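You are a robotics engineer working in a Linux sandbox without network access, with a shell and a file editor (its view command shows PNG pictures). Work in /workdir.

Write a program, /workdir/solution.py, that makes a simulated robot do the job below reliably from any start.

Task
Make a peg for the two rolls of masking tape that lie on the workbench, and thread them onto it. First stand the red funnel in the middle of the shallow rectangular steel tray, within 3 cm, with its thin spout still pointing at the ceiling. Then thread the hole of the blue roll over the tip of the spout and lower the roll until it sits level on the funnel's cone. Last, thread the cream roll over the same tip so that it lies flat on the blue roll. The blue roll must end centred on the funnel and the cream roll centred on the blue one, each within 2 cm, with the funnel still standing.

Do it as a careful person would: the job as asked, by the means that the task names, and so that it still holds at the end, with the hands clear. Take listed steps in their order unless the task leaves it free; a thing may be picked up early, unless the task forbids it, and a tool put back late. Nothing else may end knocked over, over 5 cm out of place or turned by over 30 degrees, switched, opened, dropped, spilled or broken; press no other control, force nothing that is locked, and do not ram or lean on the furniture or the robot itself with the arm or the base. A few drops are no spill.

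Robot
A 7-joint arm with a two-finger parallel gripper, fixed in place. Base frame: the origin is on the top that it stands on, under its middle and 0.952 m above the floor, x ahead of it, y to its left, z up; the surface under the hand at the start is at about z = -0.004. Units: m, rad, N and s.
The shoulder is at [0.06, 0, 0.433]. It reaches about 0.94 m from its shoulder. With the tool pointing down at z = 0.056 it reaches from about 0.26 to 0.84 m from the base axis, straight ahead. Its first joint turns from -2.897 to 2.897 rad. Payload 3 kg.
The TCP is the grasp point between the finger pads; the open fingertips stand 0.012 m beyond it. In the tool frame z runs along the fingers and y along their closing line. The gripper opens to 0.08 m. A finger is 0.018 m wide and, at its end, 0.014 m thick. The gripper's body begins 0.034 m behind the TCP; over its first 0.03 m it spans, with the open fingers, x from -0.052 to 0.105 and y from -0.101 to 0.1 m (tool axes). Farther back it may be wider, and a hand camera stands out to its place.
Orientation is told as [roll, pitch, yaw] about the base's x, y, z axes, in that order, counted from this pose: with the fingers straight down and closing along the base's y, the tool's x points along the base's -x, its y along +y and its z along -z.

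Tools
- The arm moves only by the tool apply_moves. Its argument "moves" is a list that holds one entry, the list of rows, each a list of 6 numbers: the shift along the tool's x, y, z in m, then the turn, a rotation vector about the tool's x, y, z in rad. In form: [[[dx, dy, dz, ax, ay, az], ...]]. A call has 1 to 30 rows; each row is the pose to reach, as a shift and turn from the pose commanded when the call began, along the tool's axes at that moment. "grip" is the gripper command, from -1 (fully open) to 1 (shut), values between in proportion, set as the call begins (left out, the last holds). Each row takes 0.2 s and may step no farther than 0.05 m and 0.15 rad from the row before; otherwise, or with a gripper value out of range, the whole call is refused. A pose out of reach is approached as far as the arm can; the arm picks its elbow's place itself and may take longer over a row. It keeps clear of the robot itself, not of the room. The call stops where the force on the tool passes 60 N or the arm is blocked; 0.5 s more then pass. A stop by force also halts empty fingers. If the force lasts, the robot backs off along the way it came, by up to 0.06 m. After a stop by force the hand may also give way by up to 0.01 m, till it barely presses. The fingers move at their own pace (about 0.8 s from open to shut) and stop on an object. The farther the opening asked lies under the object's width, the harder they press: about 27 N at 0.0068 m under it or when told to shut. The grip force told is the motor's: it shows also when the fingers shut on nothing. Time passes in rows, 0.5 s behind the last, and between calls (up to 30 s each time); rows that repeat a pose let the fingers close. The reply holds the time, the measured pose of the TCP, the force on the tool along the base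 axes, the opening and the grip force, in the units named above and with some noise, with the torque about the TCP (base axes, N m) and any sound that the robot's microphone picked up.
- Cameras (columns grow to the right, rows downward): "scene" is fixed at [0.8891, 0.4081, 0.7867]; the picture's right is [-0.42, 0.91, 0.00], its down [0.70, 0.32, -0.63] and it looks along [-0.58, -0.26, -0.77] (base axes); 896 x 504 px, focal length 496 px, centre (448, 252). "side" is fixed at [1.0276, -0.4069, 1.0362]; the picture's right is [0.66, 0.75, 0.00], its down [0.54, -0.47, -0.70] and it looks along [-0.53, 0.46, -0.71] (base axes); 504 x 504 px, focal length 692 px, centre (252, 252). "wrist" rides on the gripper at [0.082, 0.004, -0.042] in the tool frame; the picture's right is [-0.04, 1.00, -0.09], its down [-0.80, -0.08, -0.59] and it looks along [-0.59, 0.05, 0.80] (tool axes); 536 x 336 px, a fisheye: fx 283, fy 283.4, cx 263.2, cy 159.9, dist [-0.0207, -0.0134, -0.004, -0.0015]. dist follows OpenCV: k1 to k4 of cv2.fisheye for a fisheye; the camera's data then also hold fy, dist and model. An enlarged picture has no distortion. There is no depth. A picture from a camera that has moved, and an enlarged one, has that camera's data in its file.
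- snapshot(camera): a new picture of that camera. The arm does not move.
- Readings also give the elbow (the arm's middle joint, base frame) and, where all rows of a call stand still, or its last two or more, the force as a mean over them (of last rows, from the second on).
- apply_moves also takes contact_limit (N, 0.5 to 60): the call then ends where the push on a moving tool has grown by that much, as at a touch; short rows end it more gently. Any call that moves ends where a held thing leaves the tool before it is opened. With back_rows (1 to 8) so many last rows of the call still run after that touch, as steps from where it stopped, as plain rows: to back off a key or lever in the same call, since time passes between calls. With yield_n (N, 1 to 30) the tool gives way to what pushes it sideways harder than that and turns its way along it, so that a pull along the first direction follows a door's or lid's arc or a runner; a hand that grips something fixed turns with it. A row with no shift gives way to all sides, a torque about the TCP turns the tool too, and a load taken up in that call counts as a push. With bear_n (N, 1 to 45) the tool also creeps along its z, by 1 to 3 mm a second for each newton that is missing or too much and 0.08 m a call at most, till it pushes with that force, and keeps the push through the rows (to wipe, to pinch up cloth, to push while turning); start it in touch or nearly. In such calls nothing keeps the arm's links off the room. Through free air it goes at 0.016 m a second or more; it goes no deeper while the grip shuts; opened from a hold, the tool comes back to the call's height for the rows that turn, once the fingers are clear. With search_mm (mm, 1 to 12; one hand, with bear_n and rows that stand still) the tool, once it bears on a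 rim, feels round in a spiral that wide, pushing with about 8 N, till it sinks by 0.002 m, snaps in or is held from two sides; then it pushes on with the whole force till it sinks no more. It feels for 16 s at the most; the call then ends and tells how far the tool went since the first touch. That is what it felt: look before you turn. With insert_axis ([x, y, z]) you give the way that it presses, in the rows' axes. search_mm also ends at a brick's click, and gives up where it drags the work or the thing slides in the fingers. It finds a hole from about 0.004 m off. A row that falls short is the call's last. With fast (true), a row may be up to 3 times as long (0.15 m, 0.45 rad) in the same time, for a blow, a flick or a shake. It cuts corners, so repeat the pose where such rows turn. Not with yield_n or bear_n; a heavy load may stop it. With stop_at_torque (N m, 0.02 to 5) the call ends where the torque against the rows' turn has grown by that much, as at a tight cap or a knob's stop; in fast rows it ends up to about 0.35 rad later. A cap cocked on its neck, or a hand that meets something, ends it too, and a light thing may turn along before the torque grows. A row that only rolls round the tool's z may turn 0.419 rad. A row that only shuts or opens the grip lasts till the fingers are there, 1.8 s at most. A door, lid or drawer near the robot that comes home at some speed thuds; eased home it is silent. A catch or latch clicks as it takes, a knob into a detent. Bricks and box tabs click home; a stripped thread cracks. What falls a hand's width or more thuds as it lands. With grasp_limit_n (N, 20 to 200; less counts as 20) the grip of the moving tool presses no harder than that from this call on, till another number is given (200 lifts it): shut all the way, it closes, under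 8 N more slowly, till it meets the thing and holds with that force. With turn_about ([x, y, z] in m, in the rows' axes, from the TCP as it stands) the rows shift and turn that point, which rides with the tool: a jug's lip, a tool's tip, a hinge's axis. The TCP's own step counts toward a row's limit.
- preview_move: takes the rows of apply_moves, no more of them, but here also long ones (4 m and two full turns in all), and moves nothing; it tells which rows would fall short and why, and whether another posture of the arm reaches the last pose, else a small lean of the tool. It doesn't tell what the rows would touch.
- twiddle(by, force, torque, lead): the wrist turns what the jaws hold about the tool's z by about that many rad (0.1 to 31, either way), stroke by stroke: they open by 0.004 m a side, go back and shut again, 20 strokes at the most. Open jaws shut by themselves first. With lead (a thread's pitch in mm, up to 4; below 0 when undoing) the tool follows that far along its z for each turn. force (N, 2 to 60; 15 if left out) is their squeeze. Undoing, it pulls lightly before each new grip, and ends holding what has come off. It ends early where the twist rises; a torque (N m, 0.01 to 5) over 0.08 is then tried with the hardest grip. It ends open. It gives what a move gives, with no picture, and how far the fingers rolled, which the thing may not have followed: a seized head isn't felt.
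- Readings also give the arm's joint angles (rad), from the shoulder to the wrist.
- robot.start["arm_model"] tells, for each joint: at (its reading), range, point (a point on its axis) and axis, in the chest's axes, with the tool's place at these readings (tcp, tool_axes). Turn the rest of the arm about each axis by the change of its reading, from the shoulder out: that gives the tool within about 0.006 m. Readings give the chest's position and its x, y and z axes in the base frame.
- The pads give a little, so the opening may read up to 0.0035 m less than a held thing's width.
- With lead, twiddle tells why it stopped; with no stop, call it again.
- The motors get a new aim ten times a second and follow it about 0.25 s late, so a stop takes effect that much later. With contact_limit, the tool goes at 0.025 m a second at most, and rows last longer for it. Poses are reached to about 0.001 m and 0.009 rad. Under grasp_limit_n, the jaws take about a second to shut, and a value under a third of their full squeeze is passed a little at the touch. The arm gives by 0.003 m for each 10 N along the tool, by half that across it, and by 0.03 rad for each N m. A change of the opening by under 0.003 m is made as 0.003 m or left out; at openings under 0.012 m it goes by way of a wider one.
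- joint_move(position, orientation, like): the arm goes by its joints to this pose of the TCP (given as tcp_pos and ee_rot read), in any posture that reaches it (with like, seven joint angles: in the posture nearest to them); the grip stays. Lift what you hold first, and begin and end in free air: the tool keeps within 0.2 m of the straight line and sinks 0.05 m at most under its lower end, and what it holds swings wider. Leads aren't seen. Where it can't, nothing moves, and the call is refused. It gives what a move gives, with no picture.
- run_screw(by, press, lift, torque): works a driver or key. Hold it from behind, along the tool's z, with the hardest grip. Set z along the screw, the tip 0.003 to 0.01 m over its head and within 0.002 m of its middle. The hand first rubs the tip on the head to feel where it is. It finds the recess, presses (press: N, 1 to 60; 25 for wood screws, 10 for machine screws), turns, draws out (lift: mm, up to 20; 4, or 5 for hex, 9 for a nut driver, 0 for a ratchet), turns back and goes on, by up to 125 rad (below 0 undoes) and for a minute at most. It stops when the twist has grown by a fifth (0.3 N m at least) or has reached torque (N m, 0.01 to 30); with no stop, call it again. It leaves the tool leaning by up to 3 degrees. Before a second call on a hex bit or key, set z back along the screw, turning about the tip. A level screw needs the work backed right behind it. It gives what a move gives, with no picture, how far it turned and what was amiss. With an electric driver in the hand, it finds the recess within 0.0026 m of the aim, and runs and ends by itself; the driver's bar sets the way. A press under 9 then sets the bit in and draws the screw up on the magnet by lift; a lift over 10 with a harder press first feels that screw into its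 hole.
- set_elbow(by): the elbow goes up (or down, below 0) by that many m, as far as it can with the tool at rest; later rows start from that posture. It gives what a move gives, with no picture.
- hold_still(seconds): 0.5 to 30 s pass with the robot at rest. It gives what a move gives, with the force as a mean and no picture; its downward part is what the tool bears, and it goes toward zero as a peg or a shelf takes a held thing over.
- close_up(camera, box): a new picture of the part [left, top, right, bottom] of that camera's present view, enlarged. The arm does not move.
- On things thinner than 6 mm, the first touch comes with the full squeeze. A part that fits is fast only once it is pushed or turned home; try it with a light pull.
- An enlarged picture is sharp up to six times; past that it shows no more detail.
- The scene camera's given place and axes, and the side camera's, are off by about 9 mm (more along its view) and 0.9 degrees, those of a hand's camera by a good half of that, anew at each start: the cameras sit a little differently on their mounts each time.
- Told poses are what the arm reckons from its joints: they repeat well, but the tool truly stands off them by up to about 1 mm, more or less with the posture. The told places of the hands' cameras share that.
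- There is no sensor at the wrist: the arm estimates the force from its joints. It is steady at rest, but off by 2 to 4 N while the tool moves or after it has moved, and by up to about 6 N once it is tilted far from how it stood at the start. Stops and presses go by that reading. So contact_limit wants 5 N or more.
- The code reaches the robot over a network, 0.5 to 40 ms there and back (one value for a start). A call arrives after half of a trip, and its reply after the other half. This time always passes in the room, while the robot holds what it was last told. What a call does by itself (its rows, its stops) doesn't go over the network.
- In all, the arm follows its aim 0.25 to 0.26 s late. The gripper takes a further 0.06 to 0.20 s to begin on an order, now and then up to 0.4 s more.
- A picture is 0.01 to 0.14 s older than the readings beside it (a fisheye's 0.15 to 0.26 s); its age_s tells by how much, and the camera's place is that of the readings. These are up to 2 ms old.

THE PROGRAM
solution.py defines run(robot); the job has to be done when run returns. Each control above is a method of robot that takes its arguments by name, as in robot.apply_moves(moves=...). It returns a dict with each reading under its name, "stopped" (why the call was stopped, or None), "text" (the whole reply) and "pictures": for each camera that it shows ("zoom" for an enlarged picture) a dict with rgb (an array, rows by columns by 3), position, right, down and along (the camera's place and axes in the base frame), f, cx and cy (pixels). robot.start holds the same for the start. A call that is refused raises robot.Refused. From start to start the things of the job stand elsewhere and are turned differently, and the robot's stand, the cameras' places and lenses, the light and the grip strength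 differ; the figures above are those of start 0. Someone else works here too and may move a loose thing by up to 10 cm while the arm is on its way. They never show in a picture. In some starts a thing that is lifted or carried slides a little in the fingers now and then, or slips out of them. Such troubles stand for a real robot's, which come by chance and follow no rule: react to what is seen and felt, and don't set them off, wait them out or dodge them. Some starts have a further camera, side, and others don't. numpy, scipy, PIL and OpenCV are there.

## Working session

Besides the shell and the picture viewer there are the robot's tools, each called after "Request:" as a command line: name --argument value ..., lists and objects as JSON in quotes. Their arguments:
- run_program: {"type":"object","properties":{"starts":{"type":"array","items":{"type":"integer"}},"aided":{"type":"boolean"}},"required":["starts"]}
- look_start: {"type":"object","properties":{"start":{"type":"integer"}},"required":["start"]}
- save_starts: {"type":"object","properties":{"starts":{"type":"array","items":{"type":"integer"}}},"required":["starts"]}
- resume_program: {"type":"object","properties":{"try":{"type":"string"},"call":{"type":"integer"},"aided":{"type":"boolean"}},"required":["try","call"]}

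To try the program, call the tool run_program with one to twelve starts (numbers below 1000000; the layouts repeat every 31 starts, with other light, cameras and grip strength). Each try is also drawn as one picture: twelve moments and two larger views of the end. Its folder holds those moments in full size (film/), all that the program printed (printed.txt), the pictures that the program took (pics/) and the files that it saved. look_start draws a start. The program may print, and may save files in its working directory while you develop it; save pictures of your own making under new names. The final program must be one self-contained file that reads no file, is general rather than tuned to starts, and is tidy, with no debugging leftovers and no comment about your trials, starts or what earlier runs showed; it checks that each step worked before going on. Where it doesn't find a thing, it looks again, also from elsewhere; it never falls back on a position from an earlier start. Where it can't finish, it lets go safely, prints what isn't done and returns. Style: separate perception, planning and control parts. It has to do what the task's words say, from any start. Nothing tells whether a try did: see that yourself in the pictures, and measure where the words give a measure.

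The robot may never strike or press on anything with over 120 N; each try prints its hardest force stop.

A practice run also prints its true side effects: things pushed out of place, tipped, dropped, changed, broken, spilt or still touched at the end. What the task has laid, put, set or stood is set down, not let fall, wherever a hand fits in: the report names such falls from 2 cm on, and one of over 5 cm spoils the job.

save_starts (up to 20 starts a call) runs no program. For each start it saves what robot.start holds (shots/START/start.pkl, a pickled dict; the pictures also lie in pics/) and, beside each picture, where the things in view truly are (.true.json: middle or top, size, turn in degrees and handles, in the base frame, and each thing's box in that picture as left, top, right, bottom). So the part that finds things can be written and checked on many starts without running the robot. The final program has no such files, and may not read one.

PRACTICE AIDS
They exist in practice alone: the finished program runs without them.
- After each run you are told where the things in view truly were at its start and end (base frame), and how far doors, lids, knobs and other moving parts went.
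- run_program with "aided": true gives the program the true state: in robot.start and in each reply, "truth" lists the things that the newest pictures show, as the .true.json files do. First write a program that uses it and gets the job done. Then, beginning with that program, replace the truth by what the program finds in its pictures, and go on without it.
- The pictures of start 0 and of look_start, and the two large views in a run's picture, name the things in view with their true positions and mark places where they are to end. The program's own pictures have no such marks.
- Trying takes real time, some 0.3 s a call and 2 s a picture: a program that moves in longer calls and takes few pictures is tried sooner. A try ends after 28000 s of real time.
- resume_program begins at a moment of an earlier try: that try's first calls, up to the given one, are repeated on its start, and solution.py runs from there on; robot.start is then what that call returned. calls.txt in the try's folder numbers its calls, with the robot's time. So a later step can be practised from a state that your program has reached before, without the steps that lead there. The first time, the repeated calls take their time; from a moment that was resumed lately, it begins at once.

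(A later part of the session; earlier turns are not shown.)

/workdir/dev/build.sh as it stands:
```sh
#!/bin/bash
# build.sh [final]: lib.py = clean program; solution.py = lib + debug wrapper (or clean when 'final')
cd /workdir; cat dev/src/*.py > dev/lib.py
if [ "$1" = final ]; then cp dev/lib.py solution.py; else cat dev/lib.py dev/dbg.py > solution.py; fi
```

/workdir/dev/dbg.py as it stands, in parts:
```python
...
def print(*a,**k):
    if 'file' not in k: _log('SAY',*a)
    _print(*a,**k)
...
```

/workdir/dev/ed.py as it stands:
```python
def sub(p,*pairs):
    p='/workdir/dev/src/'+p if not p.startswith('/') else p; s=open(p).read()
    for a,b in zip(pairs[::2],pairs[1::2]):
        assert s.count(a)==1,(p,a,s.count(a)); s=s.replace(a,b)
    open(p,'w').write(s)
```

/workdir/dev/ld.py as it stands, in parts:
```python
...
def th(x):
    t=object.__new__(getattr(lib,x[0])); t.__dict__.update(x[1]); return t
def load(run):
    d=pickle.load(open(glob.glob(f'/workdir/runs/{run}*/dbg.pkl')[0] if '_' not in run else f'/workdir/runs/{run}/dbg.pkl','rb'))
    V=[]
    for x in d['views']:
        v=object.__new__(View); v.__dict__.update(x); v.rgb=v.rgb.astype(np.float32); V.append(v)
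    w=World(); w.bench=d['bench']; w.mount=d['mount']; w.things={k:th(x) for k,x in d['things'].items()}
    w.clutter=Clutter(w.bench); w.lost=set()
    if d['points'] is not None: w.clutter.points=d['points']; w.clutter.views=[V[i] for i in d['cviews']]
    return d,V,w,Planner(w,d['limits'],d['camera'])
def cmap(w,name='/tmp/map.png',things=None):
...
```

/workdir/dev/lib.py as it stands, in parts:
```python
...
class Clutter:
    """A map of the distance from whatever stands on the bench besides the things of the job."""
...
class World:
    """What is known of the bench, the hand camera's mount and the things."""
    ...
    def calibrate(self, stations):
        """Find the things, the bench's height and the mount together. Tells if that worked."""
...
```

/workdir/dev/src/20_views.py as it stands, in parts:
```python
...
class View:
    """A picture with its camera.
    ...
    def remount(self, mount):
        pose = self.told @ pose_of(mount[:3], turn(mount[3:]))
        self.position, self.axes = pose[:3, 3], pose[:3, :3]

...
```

Request:
run_program --starts '[93,95,96,97,99,100,104,107,110,112]'

```text
start 93: the program ran to its end; ended at 236 s after 195 calls; force stops 0; side effects: none; picture: runs/026_start93/film.png
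truly, at the start (base frame, m): funnel middle [0.686, 0.172, 0.063], turned -80.0 degrees; drip tray top [0.498, 0.072, 0.0], turned -59.0 degrees; masking tape middle [0.229, 0.119, 0.009], turned -140.0 degrees; masking tape middle [0.197, -0.059, 0.009], turned -84.0 degrees; jointing paste tube middle [0.42, 0.422, 0.01], turned -11.0 degrees; yellow oil can middle [0.307, 0.492, 0.028], turned 110.0 degrees; oil can trigger middle [0.337, 0.555, 0.051], turned to -0.0 degrees (shut 0.0, open 12.0); red screwdriver middle [0.392, 0.477, 0.003], turned 171.0 degrees; yellow spout middle [0.301, 0.415, 0.002], turned -28.0 degrees; black pump head middle [0.323, 0.521, 0.023], turned 111.0 degrees; oily rag middle [0.392, 0.502, -0.002], its own corners [[0.273, 0.341, -0.004], [0.597, 0.364, -0.004], [0.424, 0.72, -0.004], [0.169, 0.558, -0.003]], 100% lying open; pump outlet middle [0.351, 0.586, 0.031], turned to -0.0 degrees (shut 0.0, open 4.0); crumpled tissue middle [0.557, 0.539, 0.004], its own corners [[0.53, 0.505, -0.003], [0.57, 0.515, -0.002], [0.602, 0.568, -0.003], [0.524, 0.543, -0.002]], 91% lying open; thinnest hex key middle [0.467, 0.572, -0.001], turned 87.0 degrees; thickest hex key middle [0.556, 0.543, 0.0], turned 103.0 degrees; metal bottle cap middle [0.2, 0.45, 0.004], turned 7.0 degrees
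truly, at the end (base frame, m): funnel middle [0.505, 0.073, 0.067], turned -75.0 degrees; drip tray top [0.498, 0.073, 0.0], turned -59.0 degrees; masking tape middle [0.502, 0.084, 0.048], turned -165.0 degrees; masking tape middle [0.502, 0.083, 0.075], turned -99.0 degrees; jointing paste tube middle [0.42, 0.422, 0.01], turned -11.0 degrees; steel drip tray middle [0.498, 0.073, 0.005], turned -59.0 degrees
truly, parts that move: oil can trigger turns from 0 (shut) to 12 (open) degrees: -0 at the start, -0 to -0 on the way, -0 at the end; pump outlet turns from 0 (shut) to 4 (open) degrees: -0 at the start, -0 to -0 on the way, -0 at the end
Done: both rolls are on the funnel.

start 95: the program ran to its end; ended at 272 s after 221 calls; force stops 0; side effects: none; picture: runs/026_start95/film.png
truly, at the start (base frame, m): funnel middle [0.651, -0.469, 0.051], turned -162.0 degrees; drip tray top [0.417, -0.306, -0.006], turned -78.0 degrees; masking tape middle [0.258, -0.066, 0.003], turned 54.0 degrees; masking tape middle [0.174, -0.163, 0.003], turned -19.0 degrees; oil can trigger middle [0.582, 0.112, 0.041], turned to -0.0 degrees (shut 0.0, open 12.0); lid middle [0.278, 0.159, 0.216], turned -6.0 degrees; yellow oil can middle [0.523, 0.093, 0.02], turned 70.0 degrees; black pump head middle [0.551, 0.101, 0.015], turned 70.0 degrees; pump outlet middle [0.611, 0.123, 0.023], turned to -0.0 degrees (shut 0.0, open 4.0); jointing paste tube middle [0.546, -0.024, 0.003], turned -58.0 degrees; red screwdriver middle [0.565, 0.028, -0.003], turned 140.0 degrees; oily rag middle [0.581, 0.043, -0.007], its own corners [[0.403, 0.022, -0.009], [0.617, -0.176, -0.009], [0.744, 0.157, -0.009], [0.481, 0.224, -0.009]], 100% lying open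; yellow spout middle [0.468, 0.05, -0.004], turned -75.0 degrees; thinnest hex key middle [0.673, 0.037, -0.006], turned 45.0 degrees; metal bottle cap middle [0.429, 0.137, -0.002], turned -40.0 degrees; crumpled tissue middle [0.707, -0.042, -0.002], its own corners [[0.669, -0.045, -0.008], [0.699, -0.065, -0.008], [0.754, -0.053, -0.008], [0.689, -0.017, -0.008]], 91% lying open
truly, at the end (base frame, m): funnel middle [0.414, -0.315, 0.055], turned -92.0 degrees; drip tray top [0.417, -0.306, -0.006], turned -78.0 degrees; masking tape middle [0.413, -0.305, 0.038], turned 57.0 degrees; masking tape middle [0.411, -0.306, 0.062], turned -50.0 degrees; steel drip tray middle [0.417, -0.306, -0.001], turned -78.0 degrees
truly, parts that move: oil can trigger turns from 0 (shut) to 12 (open) degrees: -0 at the start, -0 to -0 on the way, -0 at the end; pump outlet turns from 0 (shut) to 4 (open) degrees: -0 at the start, -0 to -0 on the way, -0 at the end; vice jaw slides from 0 (shut) to 77 (open) mm: 0 at the start, 0 to 0 on the way, 0 at the end
funnel: it is no longer where it was
Done: both rolls are on the funnel.

start 96: the program ran to its end; ended at 243 s after 195 calls; force stops 0; side effects: none; picture: runs/026_start96/film.png
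truly, at the start (base frame, m): funnel middle [0.796, 0.418, 0.059], turned 63.0 degrees; drip tray top [0.694, 0.157, -0.004], turned 36.0 degrees; masking tape middle [0.23, -0.155, 0.005], turned -121.0 degrees; masking tape middle [0.339, 0.097, 0.005], turned -67.0 degrees; green bottle cap middle [0.518, -0.005, 0.169], turned -138.0 degrees; machine oil bottle middle [0.518, -0.005, 0.083], turned -138.0 degrees; steel drip tray middle [0.694, 0.157, 0.002], turned 36.0 degrees; jointing paste tube middle [0.328, 0.409, 0.006], turned 21.0 degrees
truly, at the end (base frame, m): funnel middle [0.697, 0.155, 0.064], turned 45.0 degrees; drip tray top [0.694, 0.157, -0.004], turned 36.0 degrees; masking tape middle [0.69, 0.147, 0.044], turned -45.0 degrees; masking tape middle [0.691, 0.15, 0.071], turned -68.0 degrees; green bottle cap middle [0.518, -0.005, 0.169], turned -138.0 degrees; steel drip tray middle [0.694, 0.157, 0.002], turned 36.0 degrees
truly, parts that move: bench scale tare button slides from 0 (shut) to 2 (open) mm: -0 at the start, -0 to -0 on the way, -0 at the end; oil can trigger turns from 0 (shut) to 12 (open) degrees: -0 at the start, -0 to -0 on the way, -0 at the end
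Done: both rolls are on the funnel.

start 97: the program ran to its end; ended at 295 s after 237 calls; force stops 0; side effects: none; picture: runs/026_start97/film.png
truly, at the start (base frame, m): funnel middle [0.268, -0.029, 0.064], turned -132.0 degrees; drip tray top [0.537, 0.087, 0.001], turned -149.0 degrees; masking tape middle [0.787, -0.059, 0.01], turned 116.0 degrees; masking tape middle [0.948, 0.014, 0.01], turned -2.0 degrees; steel drip tray middle [0.537, 0.087, 0.006], turned -149.0 degrees; green bottle cap middle [0.805, 0.125, 0.161], turned 116.0 degrees; machine oil bottle middle [0.805, 0.125, 0.082], turned 116.0 degrees; jointing paste tube middle [0.485, -0.316, 0.011], turned 164.0 degrees; measuring beaker middle [0.194, -0.174, 0.023], turned -141.0 degrees; yellow spout middle [0.605, -0.318, 0.003], turned 147.0 degrees
truly, at the end (base frame, m): funnel middle [0.54, 0.083, 0.068], turned -141.0 degrees; drip tray top [0.537, 0.087, 0.001], turned -149.0 degrees; masking tape middle [0.549, 0.09, 0.049], turned 129.0 degrees; masking tape middle [0.548, 0.09, 0.076], turned 42.0 degrees; green bottle cap middle [0.805, 0.125, 0.161], turned 116.0 degrees; lid middle [0.946, -0.217, 0.212], turned 158.0 degrees; machine oil bottle middle [0.805, 0.125, 0.082], turned 116.0 degrees; steel drip tray middle [0.537, 0.087, 0.006], turned -149.0 degrees
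truly, parts that move: oil can trigger turns from 0 (shut) to 12 (open) degrees: -0 at the start, -0 to -0 on the way, -0 at the end
Done: both rolls are on the funnel.

start 99: the program ran to its end; ended at 240 s after 195 calls; force stops 0; side effects: none; picture: runs/026_start99/film.png
truly, at the start (base frame, m): funnel middle [0.563, 0.664, 0.058], turned 157.0 degrees; drip tray top [0.466, 0.452, -0.005], turned 29.0 degrees; masking tape middle [0.175, 0.33, 0.005], turned -7.0 degrees; masking tape middle [0.258, 0.131, 0.005], turned -127.0 degrees
truly, at the end (base frame, m): funnel middle [0.466, 0.448, 0.063], turned -168.0 degrees; drip tray top [0.466, 0.452, -0.005], turned 29.0 degrees; masking tape middle [0.477, 0.451, 0.045], turned -5.0 degrees; masking tape middle [0.479, 0.452, 0.072], turned -126.0 degrees; steel drip tray middle [0.466, 0.452, 0.001], turned 29.0 degrees
truly, parts that move: oil can trigger turns from 0 (shut) to 12 (open) degrees: -0 at the start, -0 to -0 on the way, -0 at the end
Done: both rolls are on the funnel.

start 100: the program ran to its end; ended at 378 s after 290 calls; force stops 0; side effects: none; picture: runs/026_start100/film.png
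truly, at the start (base frame, m): funnel middle [0.072, -0.836, 0.049], turned -159.0 degrees; drip tray top [0.041, -0.511, -0.006], turned 34.0 degrees; masking tape middle [0.101, -0.21, 0.002], turned -28.0 degrees; masking tape middle [-0.059, -0.206, 0.002], turned -119.0 degrees; oil can trigger middle [0.448, -0.369, 0.039], turned to -0.0 degrees (shut 0.0, open 12.0); yellow oil can middle [0.396, -0.336, 0.019], turned 21.0 degrees; black pump head middle [0.42, -0.353, 0.015], turned 21.0 degrees; yellow spout middle [0.33, -0.322, -0.004], turned -125.0 degrees; lid middle [0.27, -0.115, 0.123], turned -57.0 degrees; pump outlet middle [0.473, -0.383, 0.022], turned to -0.0 degrees (shut 0.0, open 4.0); jointing paste tube middle [0.324, -0.426, 0.003], turned -108.0 degrees; metal bottle cap middle [0.371, -0.24, -0.002], turned -90.0 degrees; oily rag middle [0.395, -0.41, -0.007], its own corners [[0.27, -0.291, -0.009], [0.255, -0.572, -0.009], [0.58, -0.461, -0.009], [0.468, -0.224, -0.008]], 100% lying open; red screwdriver middle [0.374, -0.407, -0.003], turned 79.0 degrees; cotton bud middle [0.464, -0.296, -0.005], turned -172.0 degrees; penetrating oil can middle [0.27, -0.115, 0.06], turned -57.0 degrees
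truly, at the end (base frame, m): funnel middle [0.04, -0.515, 0.053], turned -136.0 degrees; drip tray top [0.041, -0.511, -0.006], turned 34.0 degrees; masking tape middle [0.046, -0.509, 0.038], turned -62.0 degrees; masking tape middle [0.047, -0.51, 0.061], turned -162.0 degrees; steel drip tray middle [0.041, -0.511, -0.001], turned 34.0 degrees
truly, parts that move: oil can trigger turns from 0 (shut) to 12 (open) degrees: -0 at the start, -0 to -0 on the way, -0 at the end; pump outlet turns from 0 (shut) to 4 (open) degrees: -0 at the start, -0 to -0 on the way, -0 at the end; vice jaw slides from 0 (shut) to 75 (open) mm: 0 at the start, 0 to 0 on the way, 0 at the end; vice screw bar turns from 0 (shut) to 200 (open) degrees: 0 at the start, 0 to 0 on the way, 0 at the end
blue: stopped in row 5: the held thing left the tool; the commanded pose is now the measured one
blue: stopped in row 4: the held thing left the tool; the commanded pose is now the measured one
blue: stopped in row 7: the held thing left the tool; the commanded pose is now the measured one
Done: both rolls are on the funnel.

start 104: the program ran to its end; ended at 272 s after 221 calls; force stops 0; side effects: none; picture: runs/026_start104/film.png
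truly, at the start (base frame, m): funnel middle [0.469, 0.602, 0.055], turned 12.0 degrees; drip tray top [0.343, 0.296, 0.0], turned -122.0 degrees; masking tape middle [0.129, 0.287, 0.008], turned -55.0 degrees; masking tape middle [0.212, 0.141, 0.008], turned -161.0 degrees; steel drip tray middle [0.343, 0.296, 0.005], turned -122.0 degrees
truly, at the end (base frame, m): funnel middle [0.353, 0.293, 0.059], turned 42.0 degrees; drip tray top [0.343, 0.296, 0.0], turned -122.0 degrees; masking tape middle [0.347, 0.286, 0.042], turned -48.0 degrees; masking tape middle [0.348, 0.286, 0.066], turned -130.0 degrees; steel drip tray middle [0.343, 0.296, 0.005], turned -122.0 degrees; jointing paste tube middle [0.057, 0.529, 0.009], turned 30.0 degrees
truly, parts that move: oil can trigger turns from 0 (shut) to 12 (open) degrees: -0 at the start, -0 to -0 on the way, -0 at the end; pump outlet turns from 0 (shut) to 4 (open) degrees: -0 at the start, -0 to -0 on the way, -0 at the end; pump rod slides from 0 (shut) to 3 (open) mm: -0 at the start, -0 to -0 on the way, -0 at the end
funnel: it is no longer where it was
Done: both rolls are on the funnel.

start 107: the program ran to its end; ended at 232 s after 196 calls; force stops 0; side effects: none; picture: runs/026_start107/film.png
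truly, at the start (base frame, m): funnel middle [0.234, 0.158, 0.055], turned 146.0 degrees; drip tray top [0.372, 0.311, -0.001], turned 58.0 degrees; masking tape middle [0.543, 0.407, 0.007], turned -139.0 degrees; masking tape middle [0.46, 0.529, 0.007], turned -71.0 degrees; steel drip tray middle [0.372, 0.311, 0.004], turned 58.0 degrees
truly, at the end (base frame, m): funnel middle [0.371, 0.313, 0.059], turned -137.0 degrees; drip tray top [0.372, 0.311, -0.001], turned 58.0 degrees; masking tape middle [0.378, 0.32, 0.042], turned -137.0 degrees; masking tape middle [0.38, 0.322, 0.066], turned -74.0 degrees; steel drip tray middle [0.372, 0.311, 0.004], turned 58.0 degrees
truly, parts that move: oil can trigger turns from 0 (shut) to 12 (open) degrees: -0 at the start, -0 to -0 on the way, -0 at the end; pump outlet turns from 0 (shut) to 4 (open) degrees: -0 at the start, -0 to -0 on the way, -0 at the end; bench scale tare button slides from 0 (shut) to 2 (open) mm: -0 at the start, -0 to -0 on the way, -0 at the end
Done: both rolls are on the funnel.

start 110: the program ran to its end; ended at 235 s after 194 calls; force stops 0; side effects: none; picture: runs/026_start110/film.png
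truly, at the start (base frame, m): funnel middle [0.368, -0.69, 0.059], turned -17.0 degrees; drip tray top [0.133, -0.533, 0.0], turned -43.0 degrees; masking tape middle [0.012, -0.328, 0.009], turned 139.0 degrees; masking tape middle [-0.082, -0.196, 0.009], turned 20.0 degrees; oil can trigger middle [0.477, -0.159, 0.048], turned to -0.0 degrees (shut 0.0, open 12.0); yellow oil can middle [0.414, -0.175, 0.026], turned 65.0 degrees; black pump head middle [0.444, -0.169, 0.022], turned 65.0 degrees; pump outlet middle [0.507, -0.151, 0.029], turned to -0.0 degrees (shut 0.0, open 4.0); jointing paste tube middle [0.43, -0.297, 0.009], turned -62.0 degrees; red screwdriver middle [0.453, -0.244, 0.002], turned 127.0 degrees; oily rag middle [0.471, -0.23, -0.002], its own corners [[0.286, -0.239, -0.003], [0.492, -0.459, -0.003], [0.647, -0.125, -0.003], [0.381, -0.036, -0.003]], 100% lying open; yellow spout middle [0.355, -0.215, 0.002], turned -79.0 degrees; cotton bud middle [0.433, -0.093, 0.0], turned -112.0 degrees; metal bottle cap middle [0.321, -0.123, 0.004], turned -44.0 degrees; thinnest hex key middle [0.565, -0.244, 0.0], turned 41.0 degrees; crumpled tissue middle [0.594, -0.327, 0.004], its own corners [[0.555, -0.328, -0.002], [0.584, -0.35, -0.002], [0.642, -0.342, -0.003], [0.578, -0.301, -0.002]], 91% lying open
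truly, at the end (base frame, m): funnel middle [0.142, -0.538, 0.063], turned -35.0 degrees; drip tray top [0.134, -0.533, 0.0], turned -43.0 degrees; masking tape middle [0.134, -0.533, 0.045], turned 145.0 degrees; masking tape middle [0.132, -0.532, 0.07], turned 3.0 degrees; steel drip tray middle [0.134, -0.533, 0.005], turned -43.0 degrees
truly, parts that move: oil can trigger turns from 0 (shut) to 12 (open) degrees: -0 at the start, -0 to -0 on the way, -0 at the end; pump outlet turns from 0 (shut) to 4 (open) degrees: -0 at the start, -0 to -0 on the way, -0 at the end; bench scale tare button slides from 0 (shut) to 2 (open) mm: -0 at the start, -0 to -0 on the way, -0 at the end
Done: both rolls are on the funnel.

start 112: the program ran to its end; ended at 239 s after 193 calls; force stops 0; side effects: none; picture: runs/026_start112/film.png
truly, at the start (base frame, m): funnel middle [0.859, 0.126, 0.06], turned 138.0 degrees; drip tray top [0.601, 0.042, -0.003], turned 103.0 degrees; masking tape middle [0.229, 0.149, 0.006], turned -42.0 degrees; masking tape middle [0.34, -0.033, 0.006], turned 38.0 degrees; steel drip tray middle [0.601, 0.042, 0.002], turned 103.0 degrees
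truly, at the end (base frame, m): funnel middle [0.599, 0.051, 0.064], turned 112.0 degrees; drip tray top [0.602, 0.042, -0.003], turned 103.0 degrees; masking tape middle [0.603, 0.041, 0.045], turned -68.0 degrees; masking tape middle [0.602, 0.042, 0.072], turned 33.0 degrees; steel drip tray middle [0.602, 0.042, 0.002], turned 103.0 degrees; lid middle [0.724, 0.285, 0.231], turned 80.0 degrees
truly, parts that move: vice jaw slides from 0 (shut) to 86 (open) mm: 0 at the start, 0 to 0 on the way, 0 at the end
Done: both rolls are on the funnel.
```

```bash
cd /workdir && dev/build.sh final; wc -l solution.py; grep -n "open(\|pickle\|truth\|_log\|DEBUG" solution.py; grep -n "print(" solution.py; tail -c 200 solution.py | cat -A | tail -4; awk 'length>100' solution.py; python -c "import solution"; md5sum solution.py
```

```text
1947 solution.py
1691:                print(f"a lookout was left out: {setback}")
1925:            print(f"{name}: {setback}")
1943:        print(f"Stopped: {setback}")
1945:        print("Not found:", ", ".join(sorted(job.world.lost)))
1947:    print("Not done: " + "; ".join(undone) if undone else "Done: both rolls are on the funnel.")
ot found:", ", ".join(sorted(job.world.lost)))$
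    undone = [job.WORDS[name] for name in job.undone()]$
    print("Not done: " + "; ".join(undone) if undone else "Done: both rolls are on the funnel.")$
ef6923cddc6f87454f7426e44c599c95  solution.py
```

Request:
run_program --starts '[20,21,22,23,24,25,26,27,28,29,30]'

```text
start 20: the program ran to its end; ended at 422 s after 371 calls; force stops 0; side effects: none; picture: runs/027_start20/film.png
truly, at the start (base frame, m): funnel middle [0.637, 0.522, 0.058], turned -65.0 degrees; drip tray top [0.497, 0.378, -0.002], turned 54.0 degrees; masking tape middle [0.238, 0.311, 0.006], turned 32.0 degrees; masking tape middle [0.148, 0.139, 0.006], turned -59.0 degrees; steel drip tray middle [0.497, 0.378, 0.003], turned 54.0 degrees
truly, at the end (base frame, m): funnel middle [0.488, 0.367, 0.062], turned -115.0 degrees; drip tray top [0.497, 0.378, -0.002], turned 54.0 degrees; masking tape middle [0.495, 0.377, 0.044], turned 35.0 degrees; masking tape middle [0.148, 0.139, 0.006], turned -59.0 degrees
truly, parts that move: oil can trigger turns from 0 (shut) to 12 (open) degrees: -0 at the start, -0 to -0 on the way, -0 at the end
cream: there is no clear way to take it
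cream: there is no clear way to take it
cream: there is no clear way to take it
Stopped: there is no clear way to take it
Not done: laying the cream roll on the blue one

start 21: the program ran to its end; ended at 247 s after 196 calls; force stops 0; side effects: none; picture: runs/027_start21/film.png
truly, at the start (base frame, m): funnel middle [0.752, 0.452, 0.064], turned 17.0 degrees; drip tray top [0.606, 0.238, 0.003], turned 12.0 degrees; masking tape middle [0.314, 0.105, 0.012], turned 9.0 degrees; masking tape middle [0.425, -0.044, 0.012], turned -168.0 degrees; lid middle [0.215, -0.211, 0.243], turned 31.0 degrees; motor oil bottle middle [0.215, -0.211, 0.125], turned 31.0 degrees
truly, at the end (base frame, m): funnel middle [0.607, 0.237, 0.069], turned 19.0 degrees; drip tray top [0.606, 0.238, 0.003], turned 12.0 degrees; masking tape middle [0.596, 0.233, 0.052], turned 10.0 degrees; masking tape middle [0.596, 0.233, 0.078], turned -166.0 degrees; green bottle cap middle [0.694, 0.644, 0.157], turned 73.0 degrees; machine oil bottle middle [0.694, 0.644, 0.081], turned 73.0 degrees; steel drip tray middle [0.606, 0.238, 0.008], turned 12.0 degrees; cross-head screwdriver middle [0.503, 0.677, 0.01], turned 142.0 degrees; jointing paste tube middle [0.337, 0.479, 0.012], turned 28.0 degrees
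truly, parts that move: oil can trigger turns from 0 (shut) to 12 (open) degrees: -0 at the start, -0 to -0 on the way, -0 at the end
Done: both rolls are on the funnel.

start 22: the program ran to its end; ended at 331 s after 259 calls; force stops 0; side effects: none; picture: runs/027_start22/film.png
truly, at the start (base frame, m): funnel middle [0.192, -0.18, 0.066], turned 9.0 degrees; drip tray top [0.41, -0.316, 0.004], turned -155.0 degrees; masking tape middle [0.512, -0.522, 0.013], turned 137.0 degrees; masking tape middle [0.737, -0.534, 0.013], turned 106.0 degrees; steel drip tray middle [0.41, -0.316, 0.009], turned -155.0 degrees
truly, at the end (base frame, m): funnel middle [0.4, -0.324, 0.07], turned -6.0 degrees; drip tray top [0.41, -0.318, 0.004], turned -155.0 degrees; masking tape middle [0.389, -0.323, 0.051], turned 114.0 degrees; masking tape middle [0.389, -0.322, 0.078], turned 6.0 degrees; steel drip tray middle [0.41, -0.318, 0.009], turned -155.0 degrees
Done: both rolls are on the funnel.

start 23: the program ran to its end; ended at 239 s after 196 calls; force stops 0; side effects: none; picture: runs/027_start23/film.png
truly, at the start (base frame, m): funnel middle [0.129, -0.227, 0.058], turned -175.0 degrees; drip tray top [0.354, -0.317, -0.005], turned -129.0 degrees; masking tape middle [0.512, -0.562, 0.004], turned 170.0 degrees; masking tape middle [0.683, -0.491, 0.004], turned 110.0 degrees; steel drip tray middle [0.354, -0.317, 0.001], turned -129.0 degrees; jointing paste tube middle [0.117, -0.571, 0.005], turned 120.0 degrees; measuring beaker middle [-0.012, -0.294, 0.017], turned 122.0 degrees
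truly, at the end (base frame, m): funnel middle [0.355, -0.328, 0.062], turned -144.0 degrees; drip tray top [0.355, -0.318, -0.005], turned -129.0 degrees; masking tape middle [0.363, -0.321, 0.043], turned -174.0 degrees; masking tape middle [0.363, -0.321, 0.07], turned 54.0 degrees; steel drip tray middle [0.355, -0.318, 0.001], turned -129.0 degrees
Done: both rolls are on the funnel.

start 24: the program ran to its end; ended at 291 s after 223 calls; force stops 0; side effects: none; picture: runs/027_start24/film.png
truly, at the start (base frame, m): funnel middle [0.785, 0.482, 0.057], turned -46.0 degrees; drip tray top [0.739, 0.192, -0.005], turned -111.0 degrees; masking tape middle [0.266, 0.013, 0.004], turned -140.0 degrees; masking tape middle [0.425, 0.104, 0.004], turned 24.0 degrees; yellow oil can middle [0.248, 0.428, 0.023], turned 147.0 degrees; yellow spout middle [0.285, 0.362, -0.003], turned 6.0 degrees; oil can trigger middle [0.236, 0.495, 0.046], turned to -0.0 degrees (shut 0.0, open 12.0); black pump head middle [0.244, 0.46, 0.018], turned 147.0 degrees; jointing paste tube middle [0.377, 0.435, 0.005], turned 23.0 degrees; metal bottle cap middle [0.185, 0.334, -0.001], turned 42.0 degrees; pump outlet middle [0.23, 0.527, 0.026], turned to -0.0 degrees (shut 0.0, open 4.0); oily rag middle [0.31, 0.483, -0.006], its own corners [[0.304, 0.288, -0.008], [0.551, 0.487, -0.008], [0.214, 0.675, -0.008], [0.1, 0.404, -0.008]], 100% lying open; red screwdriver middle [0.323, 0.463, -0.002], turned -151.0 degrees; cotton bud middle [0.163, 0.454, -0.005], turned -22.0 degrees; thinnest hex key middle [0.332, 0.581, -0.005], turned 126.0 degrees; black can grip middle [0.043, 0.297, -0.002], turned 2.0 degrees
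truly, at the end (base frame, m): funnel middle [0.735, 0.182, 0.061], turned -101.0 degrees; drip tray top [0.739, 0.192, -0.005], turned -111.0 degrees; masking tape middle [0.737, 0.192, 0.043], turned -70.0 degrees; masking tape middle [0.737, 0.192, 0.069], turned 43.0 degrees
truly, parts that move: oil can trigger turns from 0 (shut) to 12 (open) degrees: -0 at the start, -0 to -0 on the way, -0 at the end; pump outlet turns from 0 (shut) to 4 (open) degrees: -0 at the start, -0 to -0 on the way, -0 at the end
funnel: it is no longer where it was
Done: both rolls are on the funnel.

start 25: the program ran to its end; ended at 352 s after 296 calls; force stops 0; side effects: none; picture: runs/027_start25/film.png
truly, at the start (base frame, m): funnel middle [0.644, 0.438, 0.057], turned 83.0 degrees; drip tray top [0.518, 0.184, -0.004], turned 37.0 degrees; masking tape middle [0.277, 0.056, 0.005], turned 155.0 degrees; masking tape middle [0.186, -0.249, 0.005], turned 17.0 degrees; lid middle [0.371, -0.107, 0.163], turned -65.0 degrees; penetrating oil can middle [0.371, -0.107, 0.083], turned -65.0 degrees; steel drip tray middle [0.518, 0.184, 0.001], turned 37.0 degrees
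truly, at the end (base frame, m): funnel middle [0.528, 0.183, 0.061], turned 49.0 degrees; drip tray top [0.518, 0.184, -0.004], turned 37.0 degrees; masking tape middle [0.521, 0.175, 0.043], turned 169.0 degrees; masking tape middle [0.523, 0.177, 0.069], turned 18.0 degrees; lid middle [0.371, -0.107, 0.163], turned -65.0 degrees; penetrating oil can middle [0.371, -0.107, 0.083], turned -65.0 degrees; steel drip tray middle [0.518, 0.184, 0.001], turned 37.0 degrees
truly, parts that move: oil can trigger turns from 0 (shut) to 12 (open) degrees: -0 at the start, -0 to -0 on the way, -0 at the end
funnel: there is no clear way to take it
Done: both rolls are on the funnel.

start 26: the program ran to its end; ended at 321 s after 308 calls; force stops 0; side effects: none; picture: runs/027_start26/film.png
truly, at the start (base frame, m): funnel middle [0.161, 0.81, 0.058], turned -34.0 degrees; drip tray top [0.202, 0.517, -0.003], turned -6.0 degrees; masking tape middle [0.28, 0.272, 0.006], turned 156.0 degrees; masking tape middle [0.297, 0.078, 0.006], turned -22.0 degrees; yellow oil can middle [-0.244, 0.383, 0.024], turned -157.0 degrees; yellow spout middle [-0.168, 0.376, -0.002], turned 61.0 degrees; jointing paste tube middle [-0.175, 0.493, 0.006], turned 78.0 degrees; oil can trigger middle [-0.306, 0.413, 0.047], turned to -0.0 degrees (shut 0.0, open 12.0); black pump head middle [-0.273, 0.398, 0.019], turned -157.0 degrees; metal bottle cap middle [-0.203, 0.278, 0.001], turned 97.0 degrees; red screwdriver middle [-0.229, 0.466, -0.001], turned -83.0 degrees; oily rag middle [-0.253, 0.466, -0.005], its own corners [[-0.097, 0.349, -0.007], [-0.118, 0.666, -0.007], [-0.467, 0.498, -0.007], [-0.31, 0.248, -0.006]], 100% lying open; pump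 outlet middle [-0.336, 0.426, 0.028], turned to -0.0 degrees (shut 0.0, open 4.0); cotton bud middle [-0.314, 0.328, -0.003], turned 24.0 degrees
truly, at the end (base frame, m): funnel middle [0.084, 0.86, 0.058], turned -34.0 degrees; drip tray top [0.202, 0.517, -0.003], turned -6.0 degrees; masking tape middle [0.28, 0.272, 0.006], turned 156.0 degrees; masking tape middle [0.297, 0.078, 0.006], turned -22.0 degrees; steel drip tray middle [0.202, 0.517, 0.002], turned -6.0 degrees; lid middle [-0.058, 0.998, 0.238], turned 109.0 degrees; measuring beaker middle [-0.072, 0.791, 0.018], turned 86.0 degrees
truly, parts that move: oil can trigger turns from 0 (shut) to 12 (open) degrees: -0 at the start, -0 to -0 on the way, -0 at the end; pump outlet turns from 0 (shut) to 4 (open) degrees: -0 at the start, -0 to -0 on the way, -0 at the end
funnel: it is no longer where it was
funnel: there is no clear way to take it
funnel: there is no clear way to take it
funnel: there is no clear way to take it
Stopped: there is no clear way to take it
Not done: standing the funnel in the middle of the tray; seating the blue roll on the funnel; laying the cream roll on the blue one

start 27: the program ran to its end; ended at 311 s after 245 calls; force stops 0; side effects: none; picture: runs/027_start27/film.png
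truly, at the start (base frame, m): funnel middle [0.889, -0.045, 0.058], turned -64.0 degrees; drip tray top [0.575, -0.119, -0.003], turned 178.0 degrees; masking tape middle [0.264, 0.092, 0.006], turned -96.0 degrees; masking tape middle [0.398, 0.079, 0.006], turned 73.0 degrees; lid middle [0.324, -0.064, 0.223], turned -167.0 degrees; jointing paste tube middle [0.522, 0.316, 0.006], turned -24.0 degrees; yellow oil can middle [0.43, 0.408, 0.024], turned 102.0 degrees; yellow spout middle [0.406, 0.336, -0.002], turned -42.0 degrees; green bottle cap middle [0.745, 0.089, 0.157], turned 52.0 degrees; oil can trigger middle [0.472, 0.462, 0.047], turned to -0.0 degrees (shut 0.0, open 12.0); black pump head middle [0.451, 0.432, 0.019], turned 102.0 degrees; deionised water bottle middle [0.324, -0.064, 0.111], turned -167.0 degrees; red screwdriver middle [0.507, 0.375, -0.001], turned 162.0 degrees; metal bottle cap middle [0.319, 0.392, 0.0], turned -6.0 degrees; oily rag middle [0.513, 0.398, -0.005], its own corners [[0.364, 0.272, -0.007], [0.677, 0.222, -0.007], [0.592, 0.599, -0.007], [0.313, 0.502, -0.006]], 100% lying open; pump outlet middle [0.492, 0.488, 0.027], turned to -0.0 degrees (shut 0.0, open 4.0)
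truly, at the end (base frame, m): funnel middle [0.592, -0.128, 0.062], turned -8.0 degrees; drip tray top [0.576, -0.119, -0.003], turned 178.0 degrees; masking tape middle [0.582, -0.126, 0.044], turned -68.0 degrees; masking tape middle [0.58, -0.126, 0.07], turned 98.0 degrees; green bottle cap middle [0.745, 0.089, 0.157], turned 52.0 degrees; machine oil bottle middle [0.745, 0.089, 0.078], turned 52.0 degrees; lid middle [0.324, -0.064, 0.223], turned -167.0 degrees; steel drip tray middle [0.576, -0.119, 0.002], turned 178.0 degrees
truly, parts that move: oil can trigger turns from 0 (shut) to 12 (open) degrees: -0 at the start, -0 to -0 on the way, -0 at the end; pump outlet turns from 0 (shut) to 4 (open) degrees: -0 at the start, -0 to -0 on the way, -0 at the end
cream: stopped in row 5: the held thing left the tool; the commanded pose is now the measured one
Done: both rolls are on the funnel.

start 28: the program ran to its end; ended at 248 s after 197 calls; force stops 0; side effects: none; picture: runs/027_start28/film.png
truly, at the start (base frame, m): funnel middle [0.608, -0.621, 0.064], turned -49.0 degrees; drip tray top [0.408, -0.381, 0.004], turned -7.0 degrees; masking tape middle [0.257, -0.105, 0.013], turned 51.0 degrees; masking tape middle [0.094, -0.175, 0.013], turned 150.0 degrees
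truly, at the end (base frame, m): funnel middle [0.411, -0.387, 0.068], turned -20.0 degrees; drip tray top [0.408, -0.381, 0.004], turned -7.0 degrees; masking tape middle [0.401, -0.383, 0.052], turned 52.0 degrees; masking tape middle [0.4, -0.384, 0.078], turned 150.0 degrees; steel drip tray middle [0.408, -0.381, 0.009], turned -7.0 degrees
truly, parts that move: oil can trigger turns from 0 (shut) to 12 (open) degrees: -0 at the start, -0 to -0 on the way, -0 at the end
Done: both rolls are on the funnel.

start 29: the program ran to its end; ended at 239 s after 194 calls; force stops 0; side effects: none; picture: runs/027_start29/film.png
truly, at the start (base frame, m): funnel middle [0.609, 0.501, 0.06], turned 30.0 degrees; drip tray top [0.487, 0.278, 0.003], turned 103.0 degrees; masking tape middle [0.425, 0.063, 0.011], turned -122.0 degrees; masking tape middle [0.292, -0.029, 0.011], turned -162.0 degrees; steel drip tray middle [0.487, 0.278, 0.008], turned 103.0 degrees; jointing paste tube middle [0.283, 0.455, 0.012], turned 31.0 degrees; yellow spout middle [0.208, 0.376, 0.005], turned 14.0 degrees; red screwdriver middle [0.231, 0.474, 0.006], turned -130.0 degrees; yellow oil can middle [0.165, 0.432, 0.029], turned 159.0 degrees; cross-head screwdriver middle [0.449, 0.651, 0.011], turned 123.0 degrees; lid middle [0.768, 0.583, 0.193], turned 143.0 degrees; oily rag middle [0.216, 0.491, 0.001], its own corners [[0.235, 0.31, 0.0], [0.437, 0.524, 0.0], [0.104, 0.655, 0.0], [0.033, 0.391, 0.0]], 100% lying open; small screw middle [0.211, 0.495, 0.003], turned -47.0 degrees; oil can trigger middle [0.146, 0.492, 0.05], turned to -0.0 degrees (shut 0.0, open 12.0); black pump head middle [0.158, 0.461, 0.024], turned 159.0 degrees; crumpled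 tissue middle [0.303, 0.616, 0.007], its own corners [[0.306, 0.577, 0.001], [0.326, 0.608, 0.001], [0.315, 0.663, 0.0], [0.278, 0.599, 0.001]], 91% lying open
truly, at the end (base frame, m): funnel middle [0.492, 0.282, 0.064], turned 89.0 degrees; drip tray top [0.487, 0.278, 0.003], turned 103.0 degrees; masking tape middle [0.492, 0.272, 0.047], turned -121.0 degrees; masking tape middle [0.492, 0.271, 0.071], turned -161.0 degrees; steel drip tray middle [0.487, 0.278, 0.008], turned 103.0 degrees
truly, parts that move: oil can trigger turns from 0 (shut) to 12 (open) degrees: -0 at the start, -0 to -0 on the way, -0 at the end; bench scale tare button slides from 0 (shut) to 2 (open) mm: -0 at the start, -0 to -0 on the way, -0 at the end
Done: both rolls are on the funnel.

start 30: the program ran to its end; ended at 273 s after 221 calls; force stops 0; side effects: none; picture: runs/027_start30/film.png
truly, at the start (base frame, m): funnel middle [0.707, 0.536, 0.059], turned -86.0 degrees; drip tray top [0.518, 0.343, -0.003], turned 67.0 degrees; masking tape middle [0.258, 0.337, 0.006], turned 42.0 degrees; masking tape middle [0.247, 0.154, 0.006], turned -36.0 degrees
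truly, at the end (base frame, m): funnel middle [0.525, 0.344, 0.063], turned -104.0 degrees; drip tray top [0.518, 0.343, -0.003], turned 67.0 degrees; masking tape middle [0.527, 0.354, 0.044], turned 47.0 degrees; masking tape middle [0.527, 0.353, 0.071], turned -40.0 degrees; steel drip tray middle [0.518, 0.343, 0.002], turned 67.0 degrees
truly, parts that move: oil can trigger turns from 0 (shut) to 12 (open) degrees: -0 at the start, -0 to -0 on the way, -0 at the end; pump outlet turns from 0 (shut) to 4 (open) degrees: -0 at the start, -0 to -0 on the way, -0 at the end
funnel: it is no longer where it was
Done: both rolls are on the funnel.
```

View /workdir/runs/027_start20/film.png

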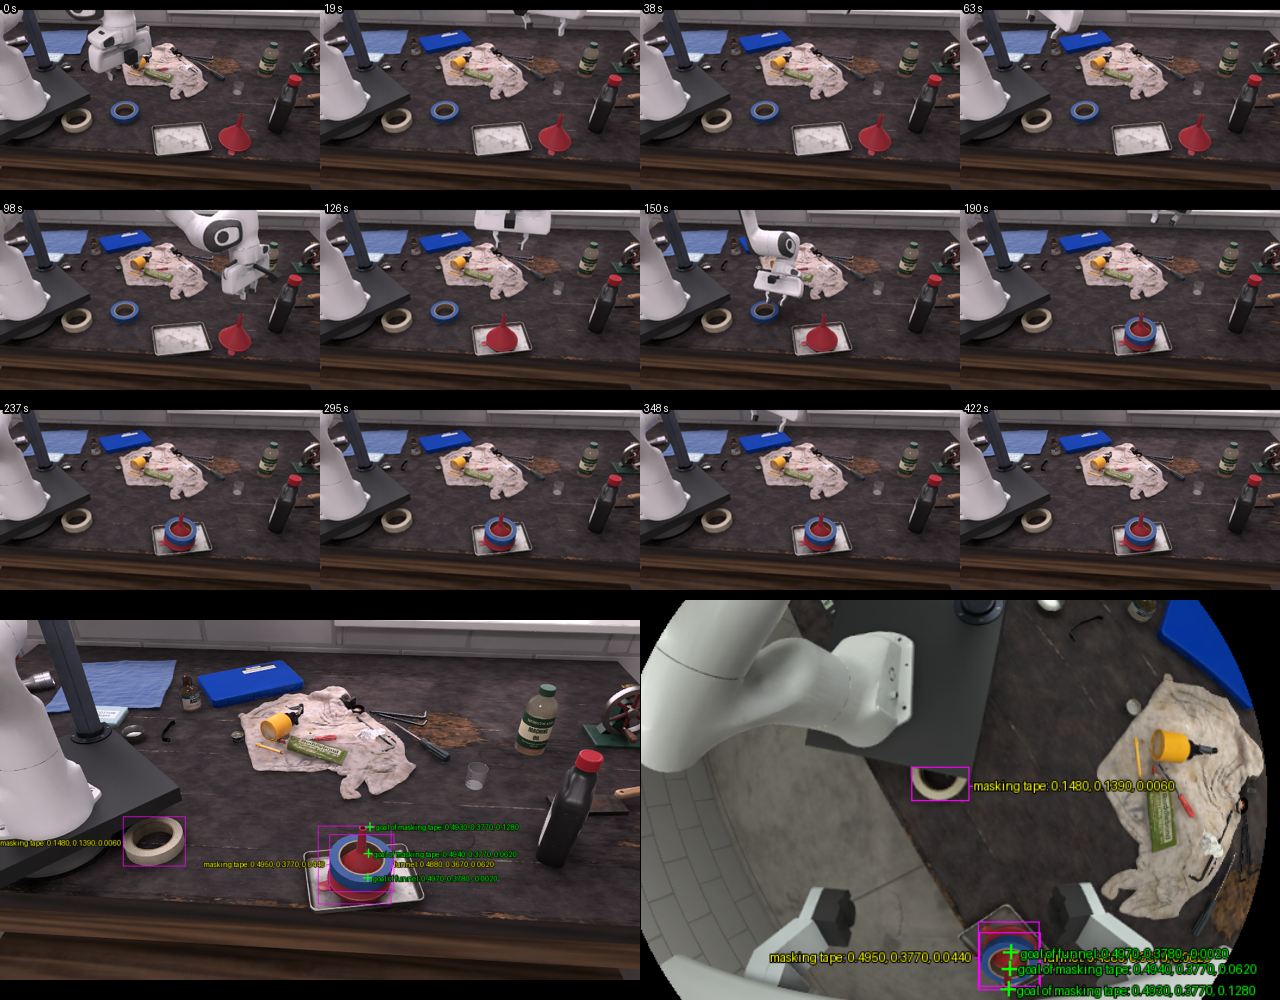

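View /workdir/runs/027_start26/film.png

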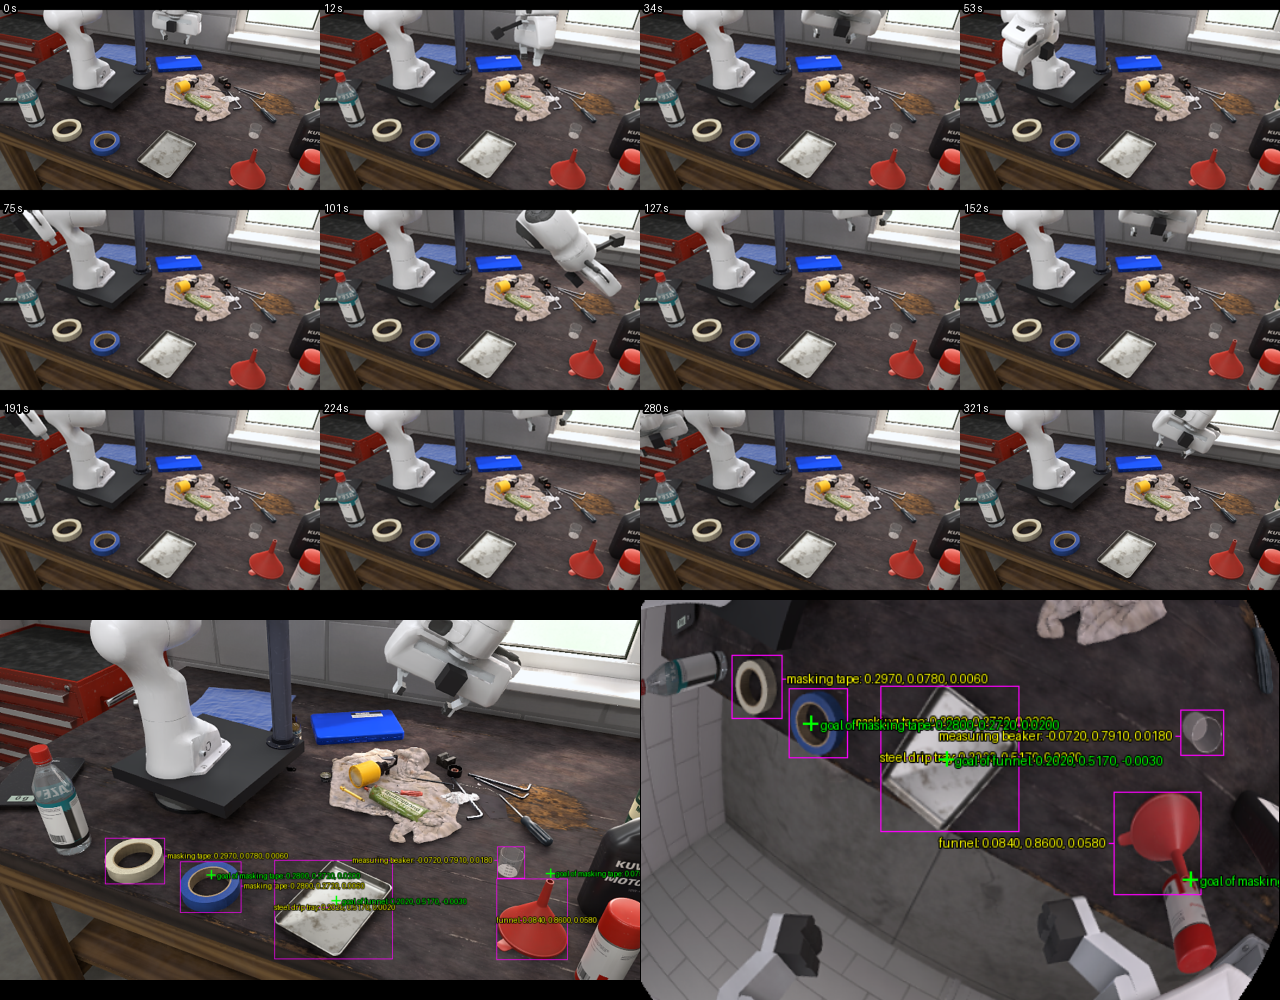

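```bash
cd /workdir && cp solution.py dev/solution_027.py && cp -r dev/src dev/src_027; ls runs/027_start20 runs/027_start20/pics | head -30
```

```text
runs/027_start20:
calls.txt
film
film.png
pics
printed.txt
solution.py

runs/027_start20/pics:
000_scene.json
000_scene.png
000_side.json
000_side.png
000_wrist.json
000_wrist.png
002_scene.json
002_scene.png
003_side.json
003_side.png
007_wrist.json
007_wrist.png
011_wrist.json
011_wrist.png
014_wrist.json
014_wrist.png
019_wrist.json
019_wrist.png
022_wrist.json
022_wrist.png
026_wrist.json
```

```bash
cd /workdir && cat runs/027_start20/pics/007_wrist.json | tr -d '\n ' | cut -c1-700; echo; cat > dev/frompics.py <<'E'
# builds dbg.pkl for a clean run from its pictures (survey only)
import sys,os; sys.path.insert(0,'/workdir/dev')
from ld import *
ref=pickle.load(open('/workdir/runs/026_start93/dbg.pkl','rb'))
def pic(f):
    p=json.load(open(f)); p['rgb']=cv2.imread(f[:-4]+'png')[...,::-1]; return p
def views(r):
    F=sorted(glob.glob(f'/workdir/runs/{r}/pics/*_wrist.json'))[1:]
    out=[]
    for f in F:
        v=View(pic(f)); v.tool=v.told@np.linalg.inv(ref['camera']); v.opening=0.08; out.append(v)
    return out
if __name__=='__main__':
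  for r in sys.argv[1:]:
    V=views(r); w=World(); print(r,w.calibrate([V[i:i+3] for i in range(0,24,3)]),w.lost,w.bench)
    ser=lambda t:(type(t).__name__,t.__dict__)
    for v in V: v.remount(w.mount); v.rgb=np.clip(v.rgb,0,255).astype(np.uint8)
    T={k:ser(t) for k,t in w.things.items()}
    for t in w.things.values(): print(' ',t.name,t.position,t.size)
    pickle.dump(dict(views=[v.__dict__ for v in V],things=T,bench=w.bench,mount=w.mount,points=w.clutter.points,cviews=list(range(0,24,3)),camera=ref['camera'],limits=ref['limits'],plans=[T]),open(f'/workdir/runs/{r}/dbg.pkl','wb'))
E
python - <<'E'
import sys; sys.path.insert(0,'dev')
from ed import sub
sub('/workdir/dev/ld.py',"    w.clutter=Clutter(w.bench); w.lost=set()\n","    w.clutter=Clutter(w.bench); w.lost=set()\n    if d.get('plans'): w.first_places={k:th(x).position for k,x in d['plans'][0].items()}\n")
E
export OMP_NUM_THREADS=1; (python dev/frompics.py 027_start2{0,1,2,3,4} > /tmp/1.txt 2>&1 &  python dev/frompics.py 027_start{25,26,27,28,29,30} > /tmp/2.txt 2>&1; wait); grep -h "027\|Error" /tmp/1.txt /tmp/2.txt; cat dev/t_moved.py
```

```text
{"position":[0.4251,0.4616,0.5494],"right":[0.0634,0.9886,0.1372],"down":[0.886,-0.1191,0.4481],"along":[0.4593,0.0932,-0.8833],"f":238.0,"cx":251.9,"cy":169.1,"fy":238.4,"dist":[0.0432,-0.0154,0.0001,-0.001],"model":"fisheye","age_s":0.198}

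027_start20 True set() -0.006239899887801831
027_start21 True set() -0.0002591034749521314
027_start22 True set() 0.0012091310676401261
  blue [ 0.512 -0.521  0.001] [0.06  0.04  0.027]
  cream [ 0.736 -0.534  0.001] [0.06  0.041 0.027]
027_start23 True set() -0.006098306514033167
  cream [ 0.681 -0.491 -0.006] [0.06  0.041 0.027]
027_start24 True set() -0.006818480628507234
027_start25 True set() -0.007226057633447912
027_start26 True set() -0.005962886181615719
027_start27 True set() -0.007551843252000929
027_start28 True set() 0.00048246023075877275
027_start29 True set() -0.0017487813832894386
027_start30 True set() -0.00702930025357892
import sys; sys.path.insert(0,'dev')
from t_plan import *
class NoClutter:
    def distance(s,p): return np.ones(p.shape[:-1])
rng=np.random.default_rng(int(sys.argv[1]))
n=0
for s in map(int,sys.argv[2:]):
    w,P,T=world_of(s); w.clutter=NoClutter(); w.first_places={k:t.position for k,t in w.things.items()}
    for name in STEPS:
        t0=w.things[name]; goals=goals_of(name,w.things)
        for a in rng.uniform(0,7)+np.arange(4)*np.pi/2:
            t=t0.at(shifted(t0.pose,0.085*level(np.array(a))))
            pts=placed(t.pose,np.vstack([t.radius*SPOKES+0.005*UP,t.face()]))
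            if min([o.distance(pts).min() for o in w.others(name)]+[stand_distance(pts).min()])<0.003: continue
            w.things[name]=t; n+=1
            r=P.transfer(t,placing_grips(t),goals); how='direct'
            if r is None:
                how='relay'
                for place in itertools.islice(free_places(name,w),2):
                    r=P.transfer(t,fetching_grips(t),level_goals(place))
                    if r: break
            if r is None or how=='relay': print(s,name,t.position[:2].round(3),f'r {np.hypot(*(t.position-SHOULDER)[:2]):.3f}',how,r and round(r.cost,1),flush=True)
        w.things[name]=t0.at(goals[0])
print('n',n)
```

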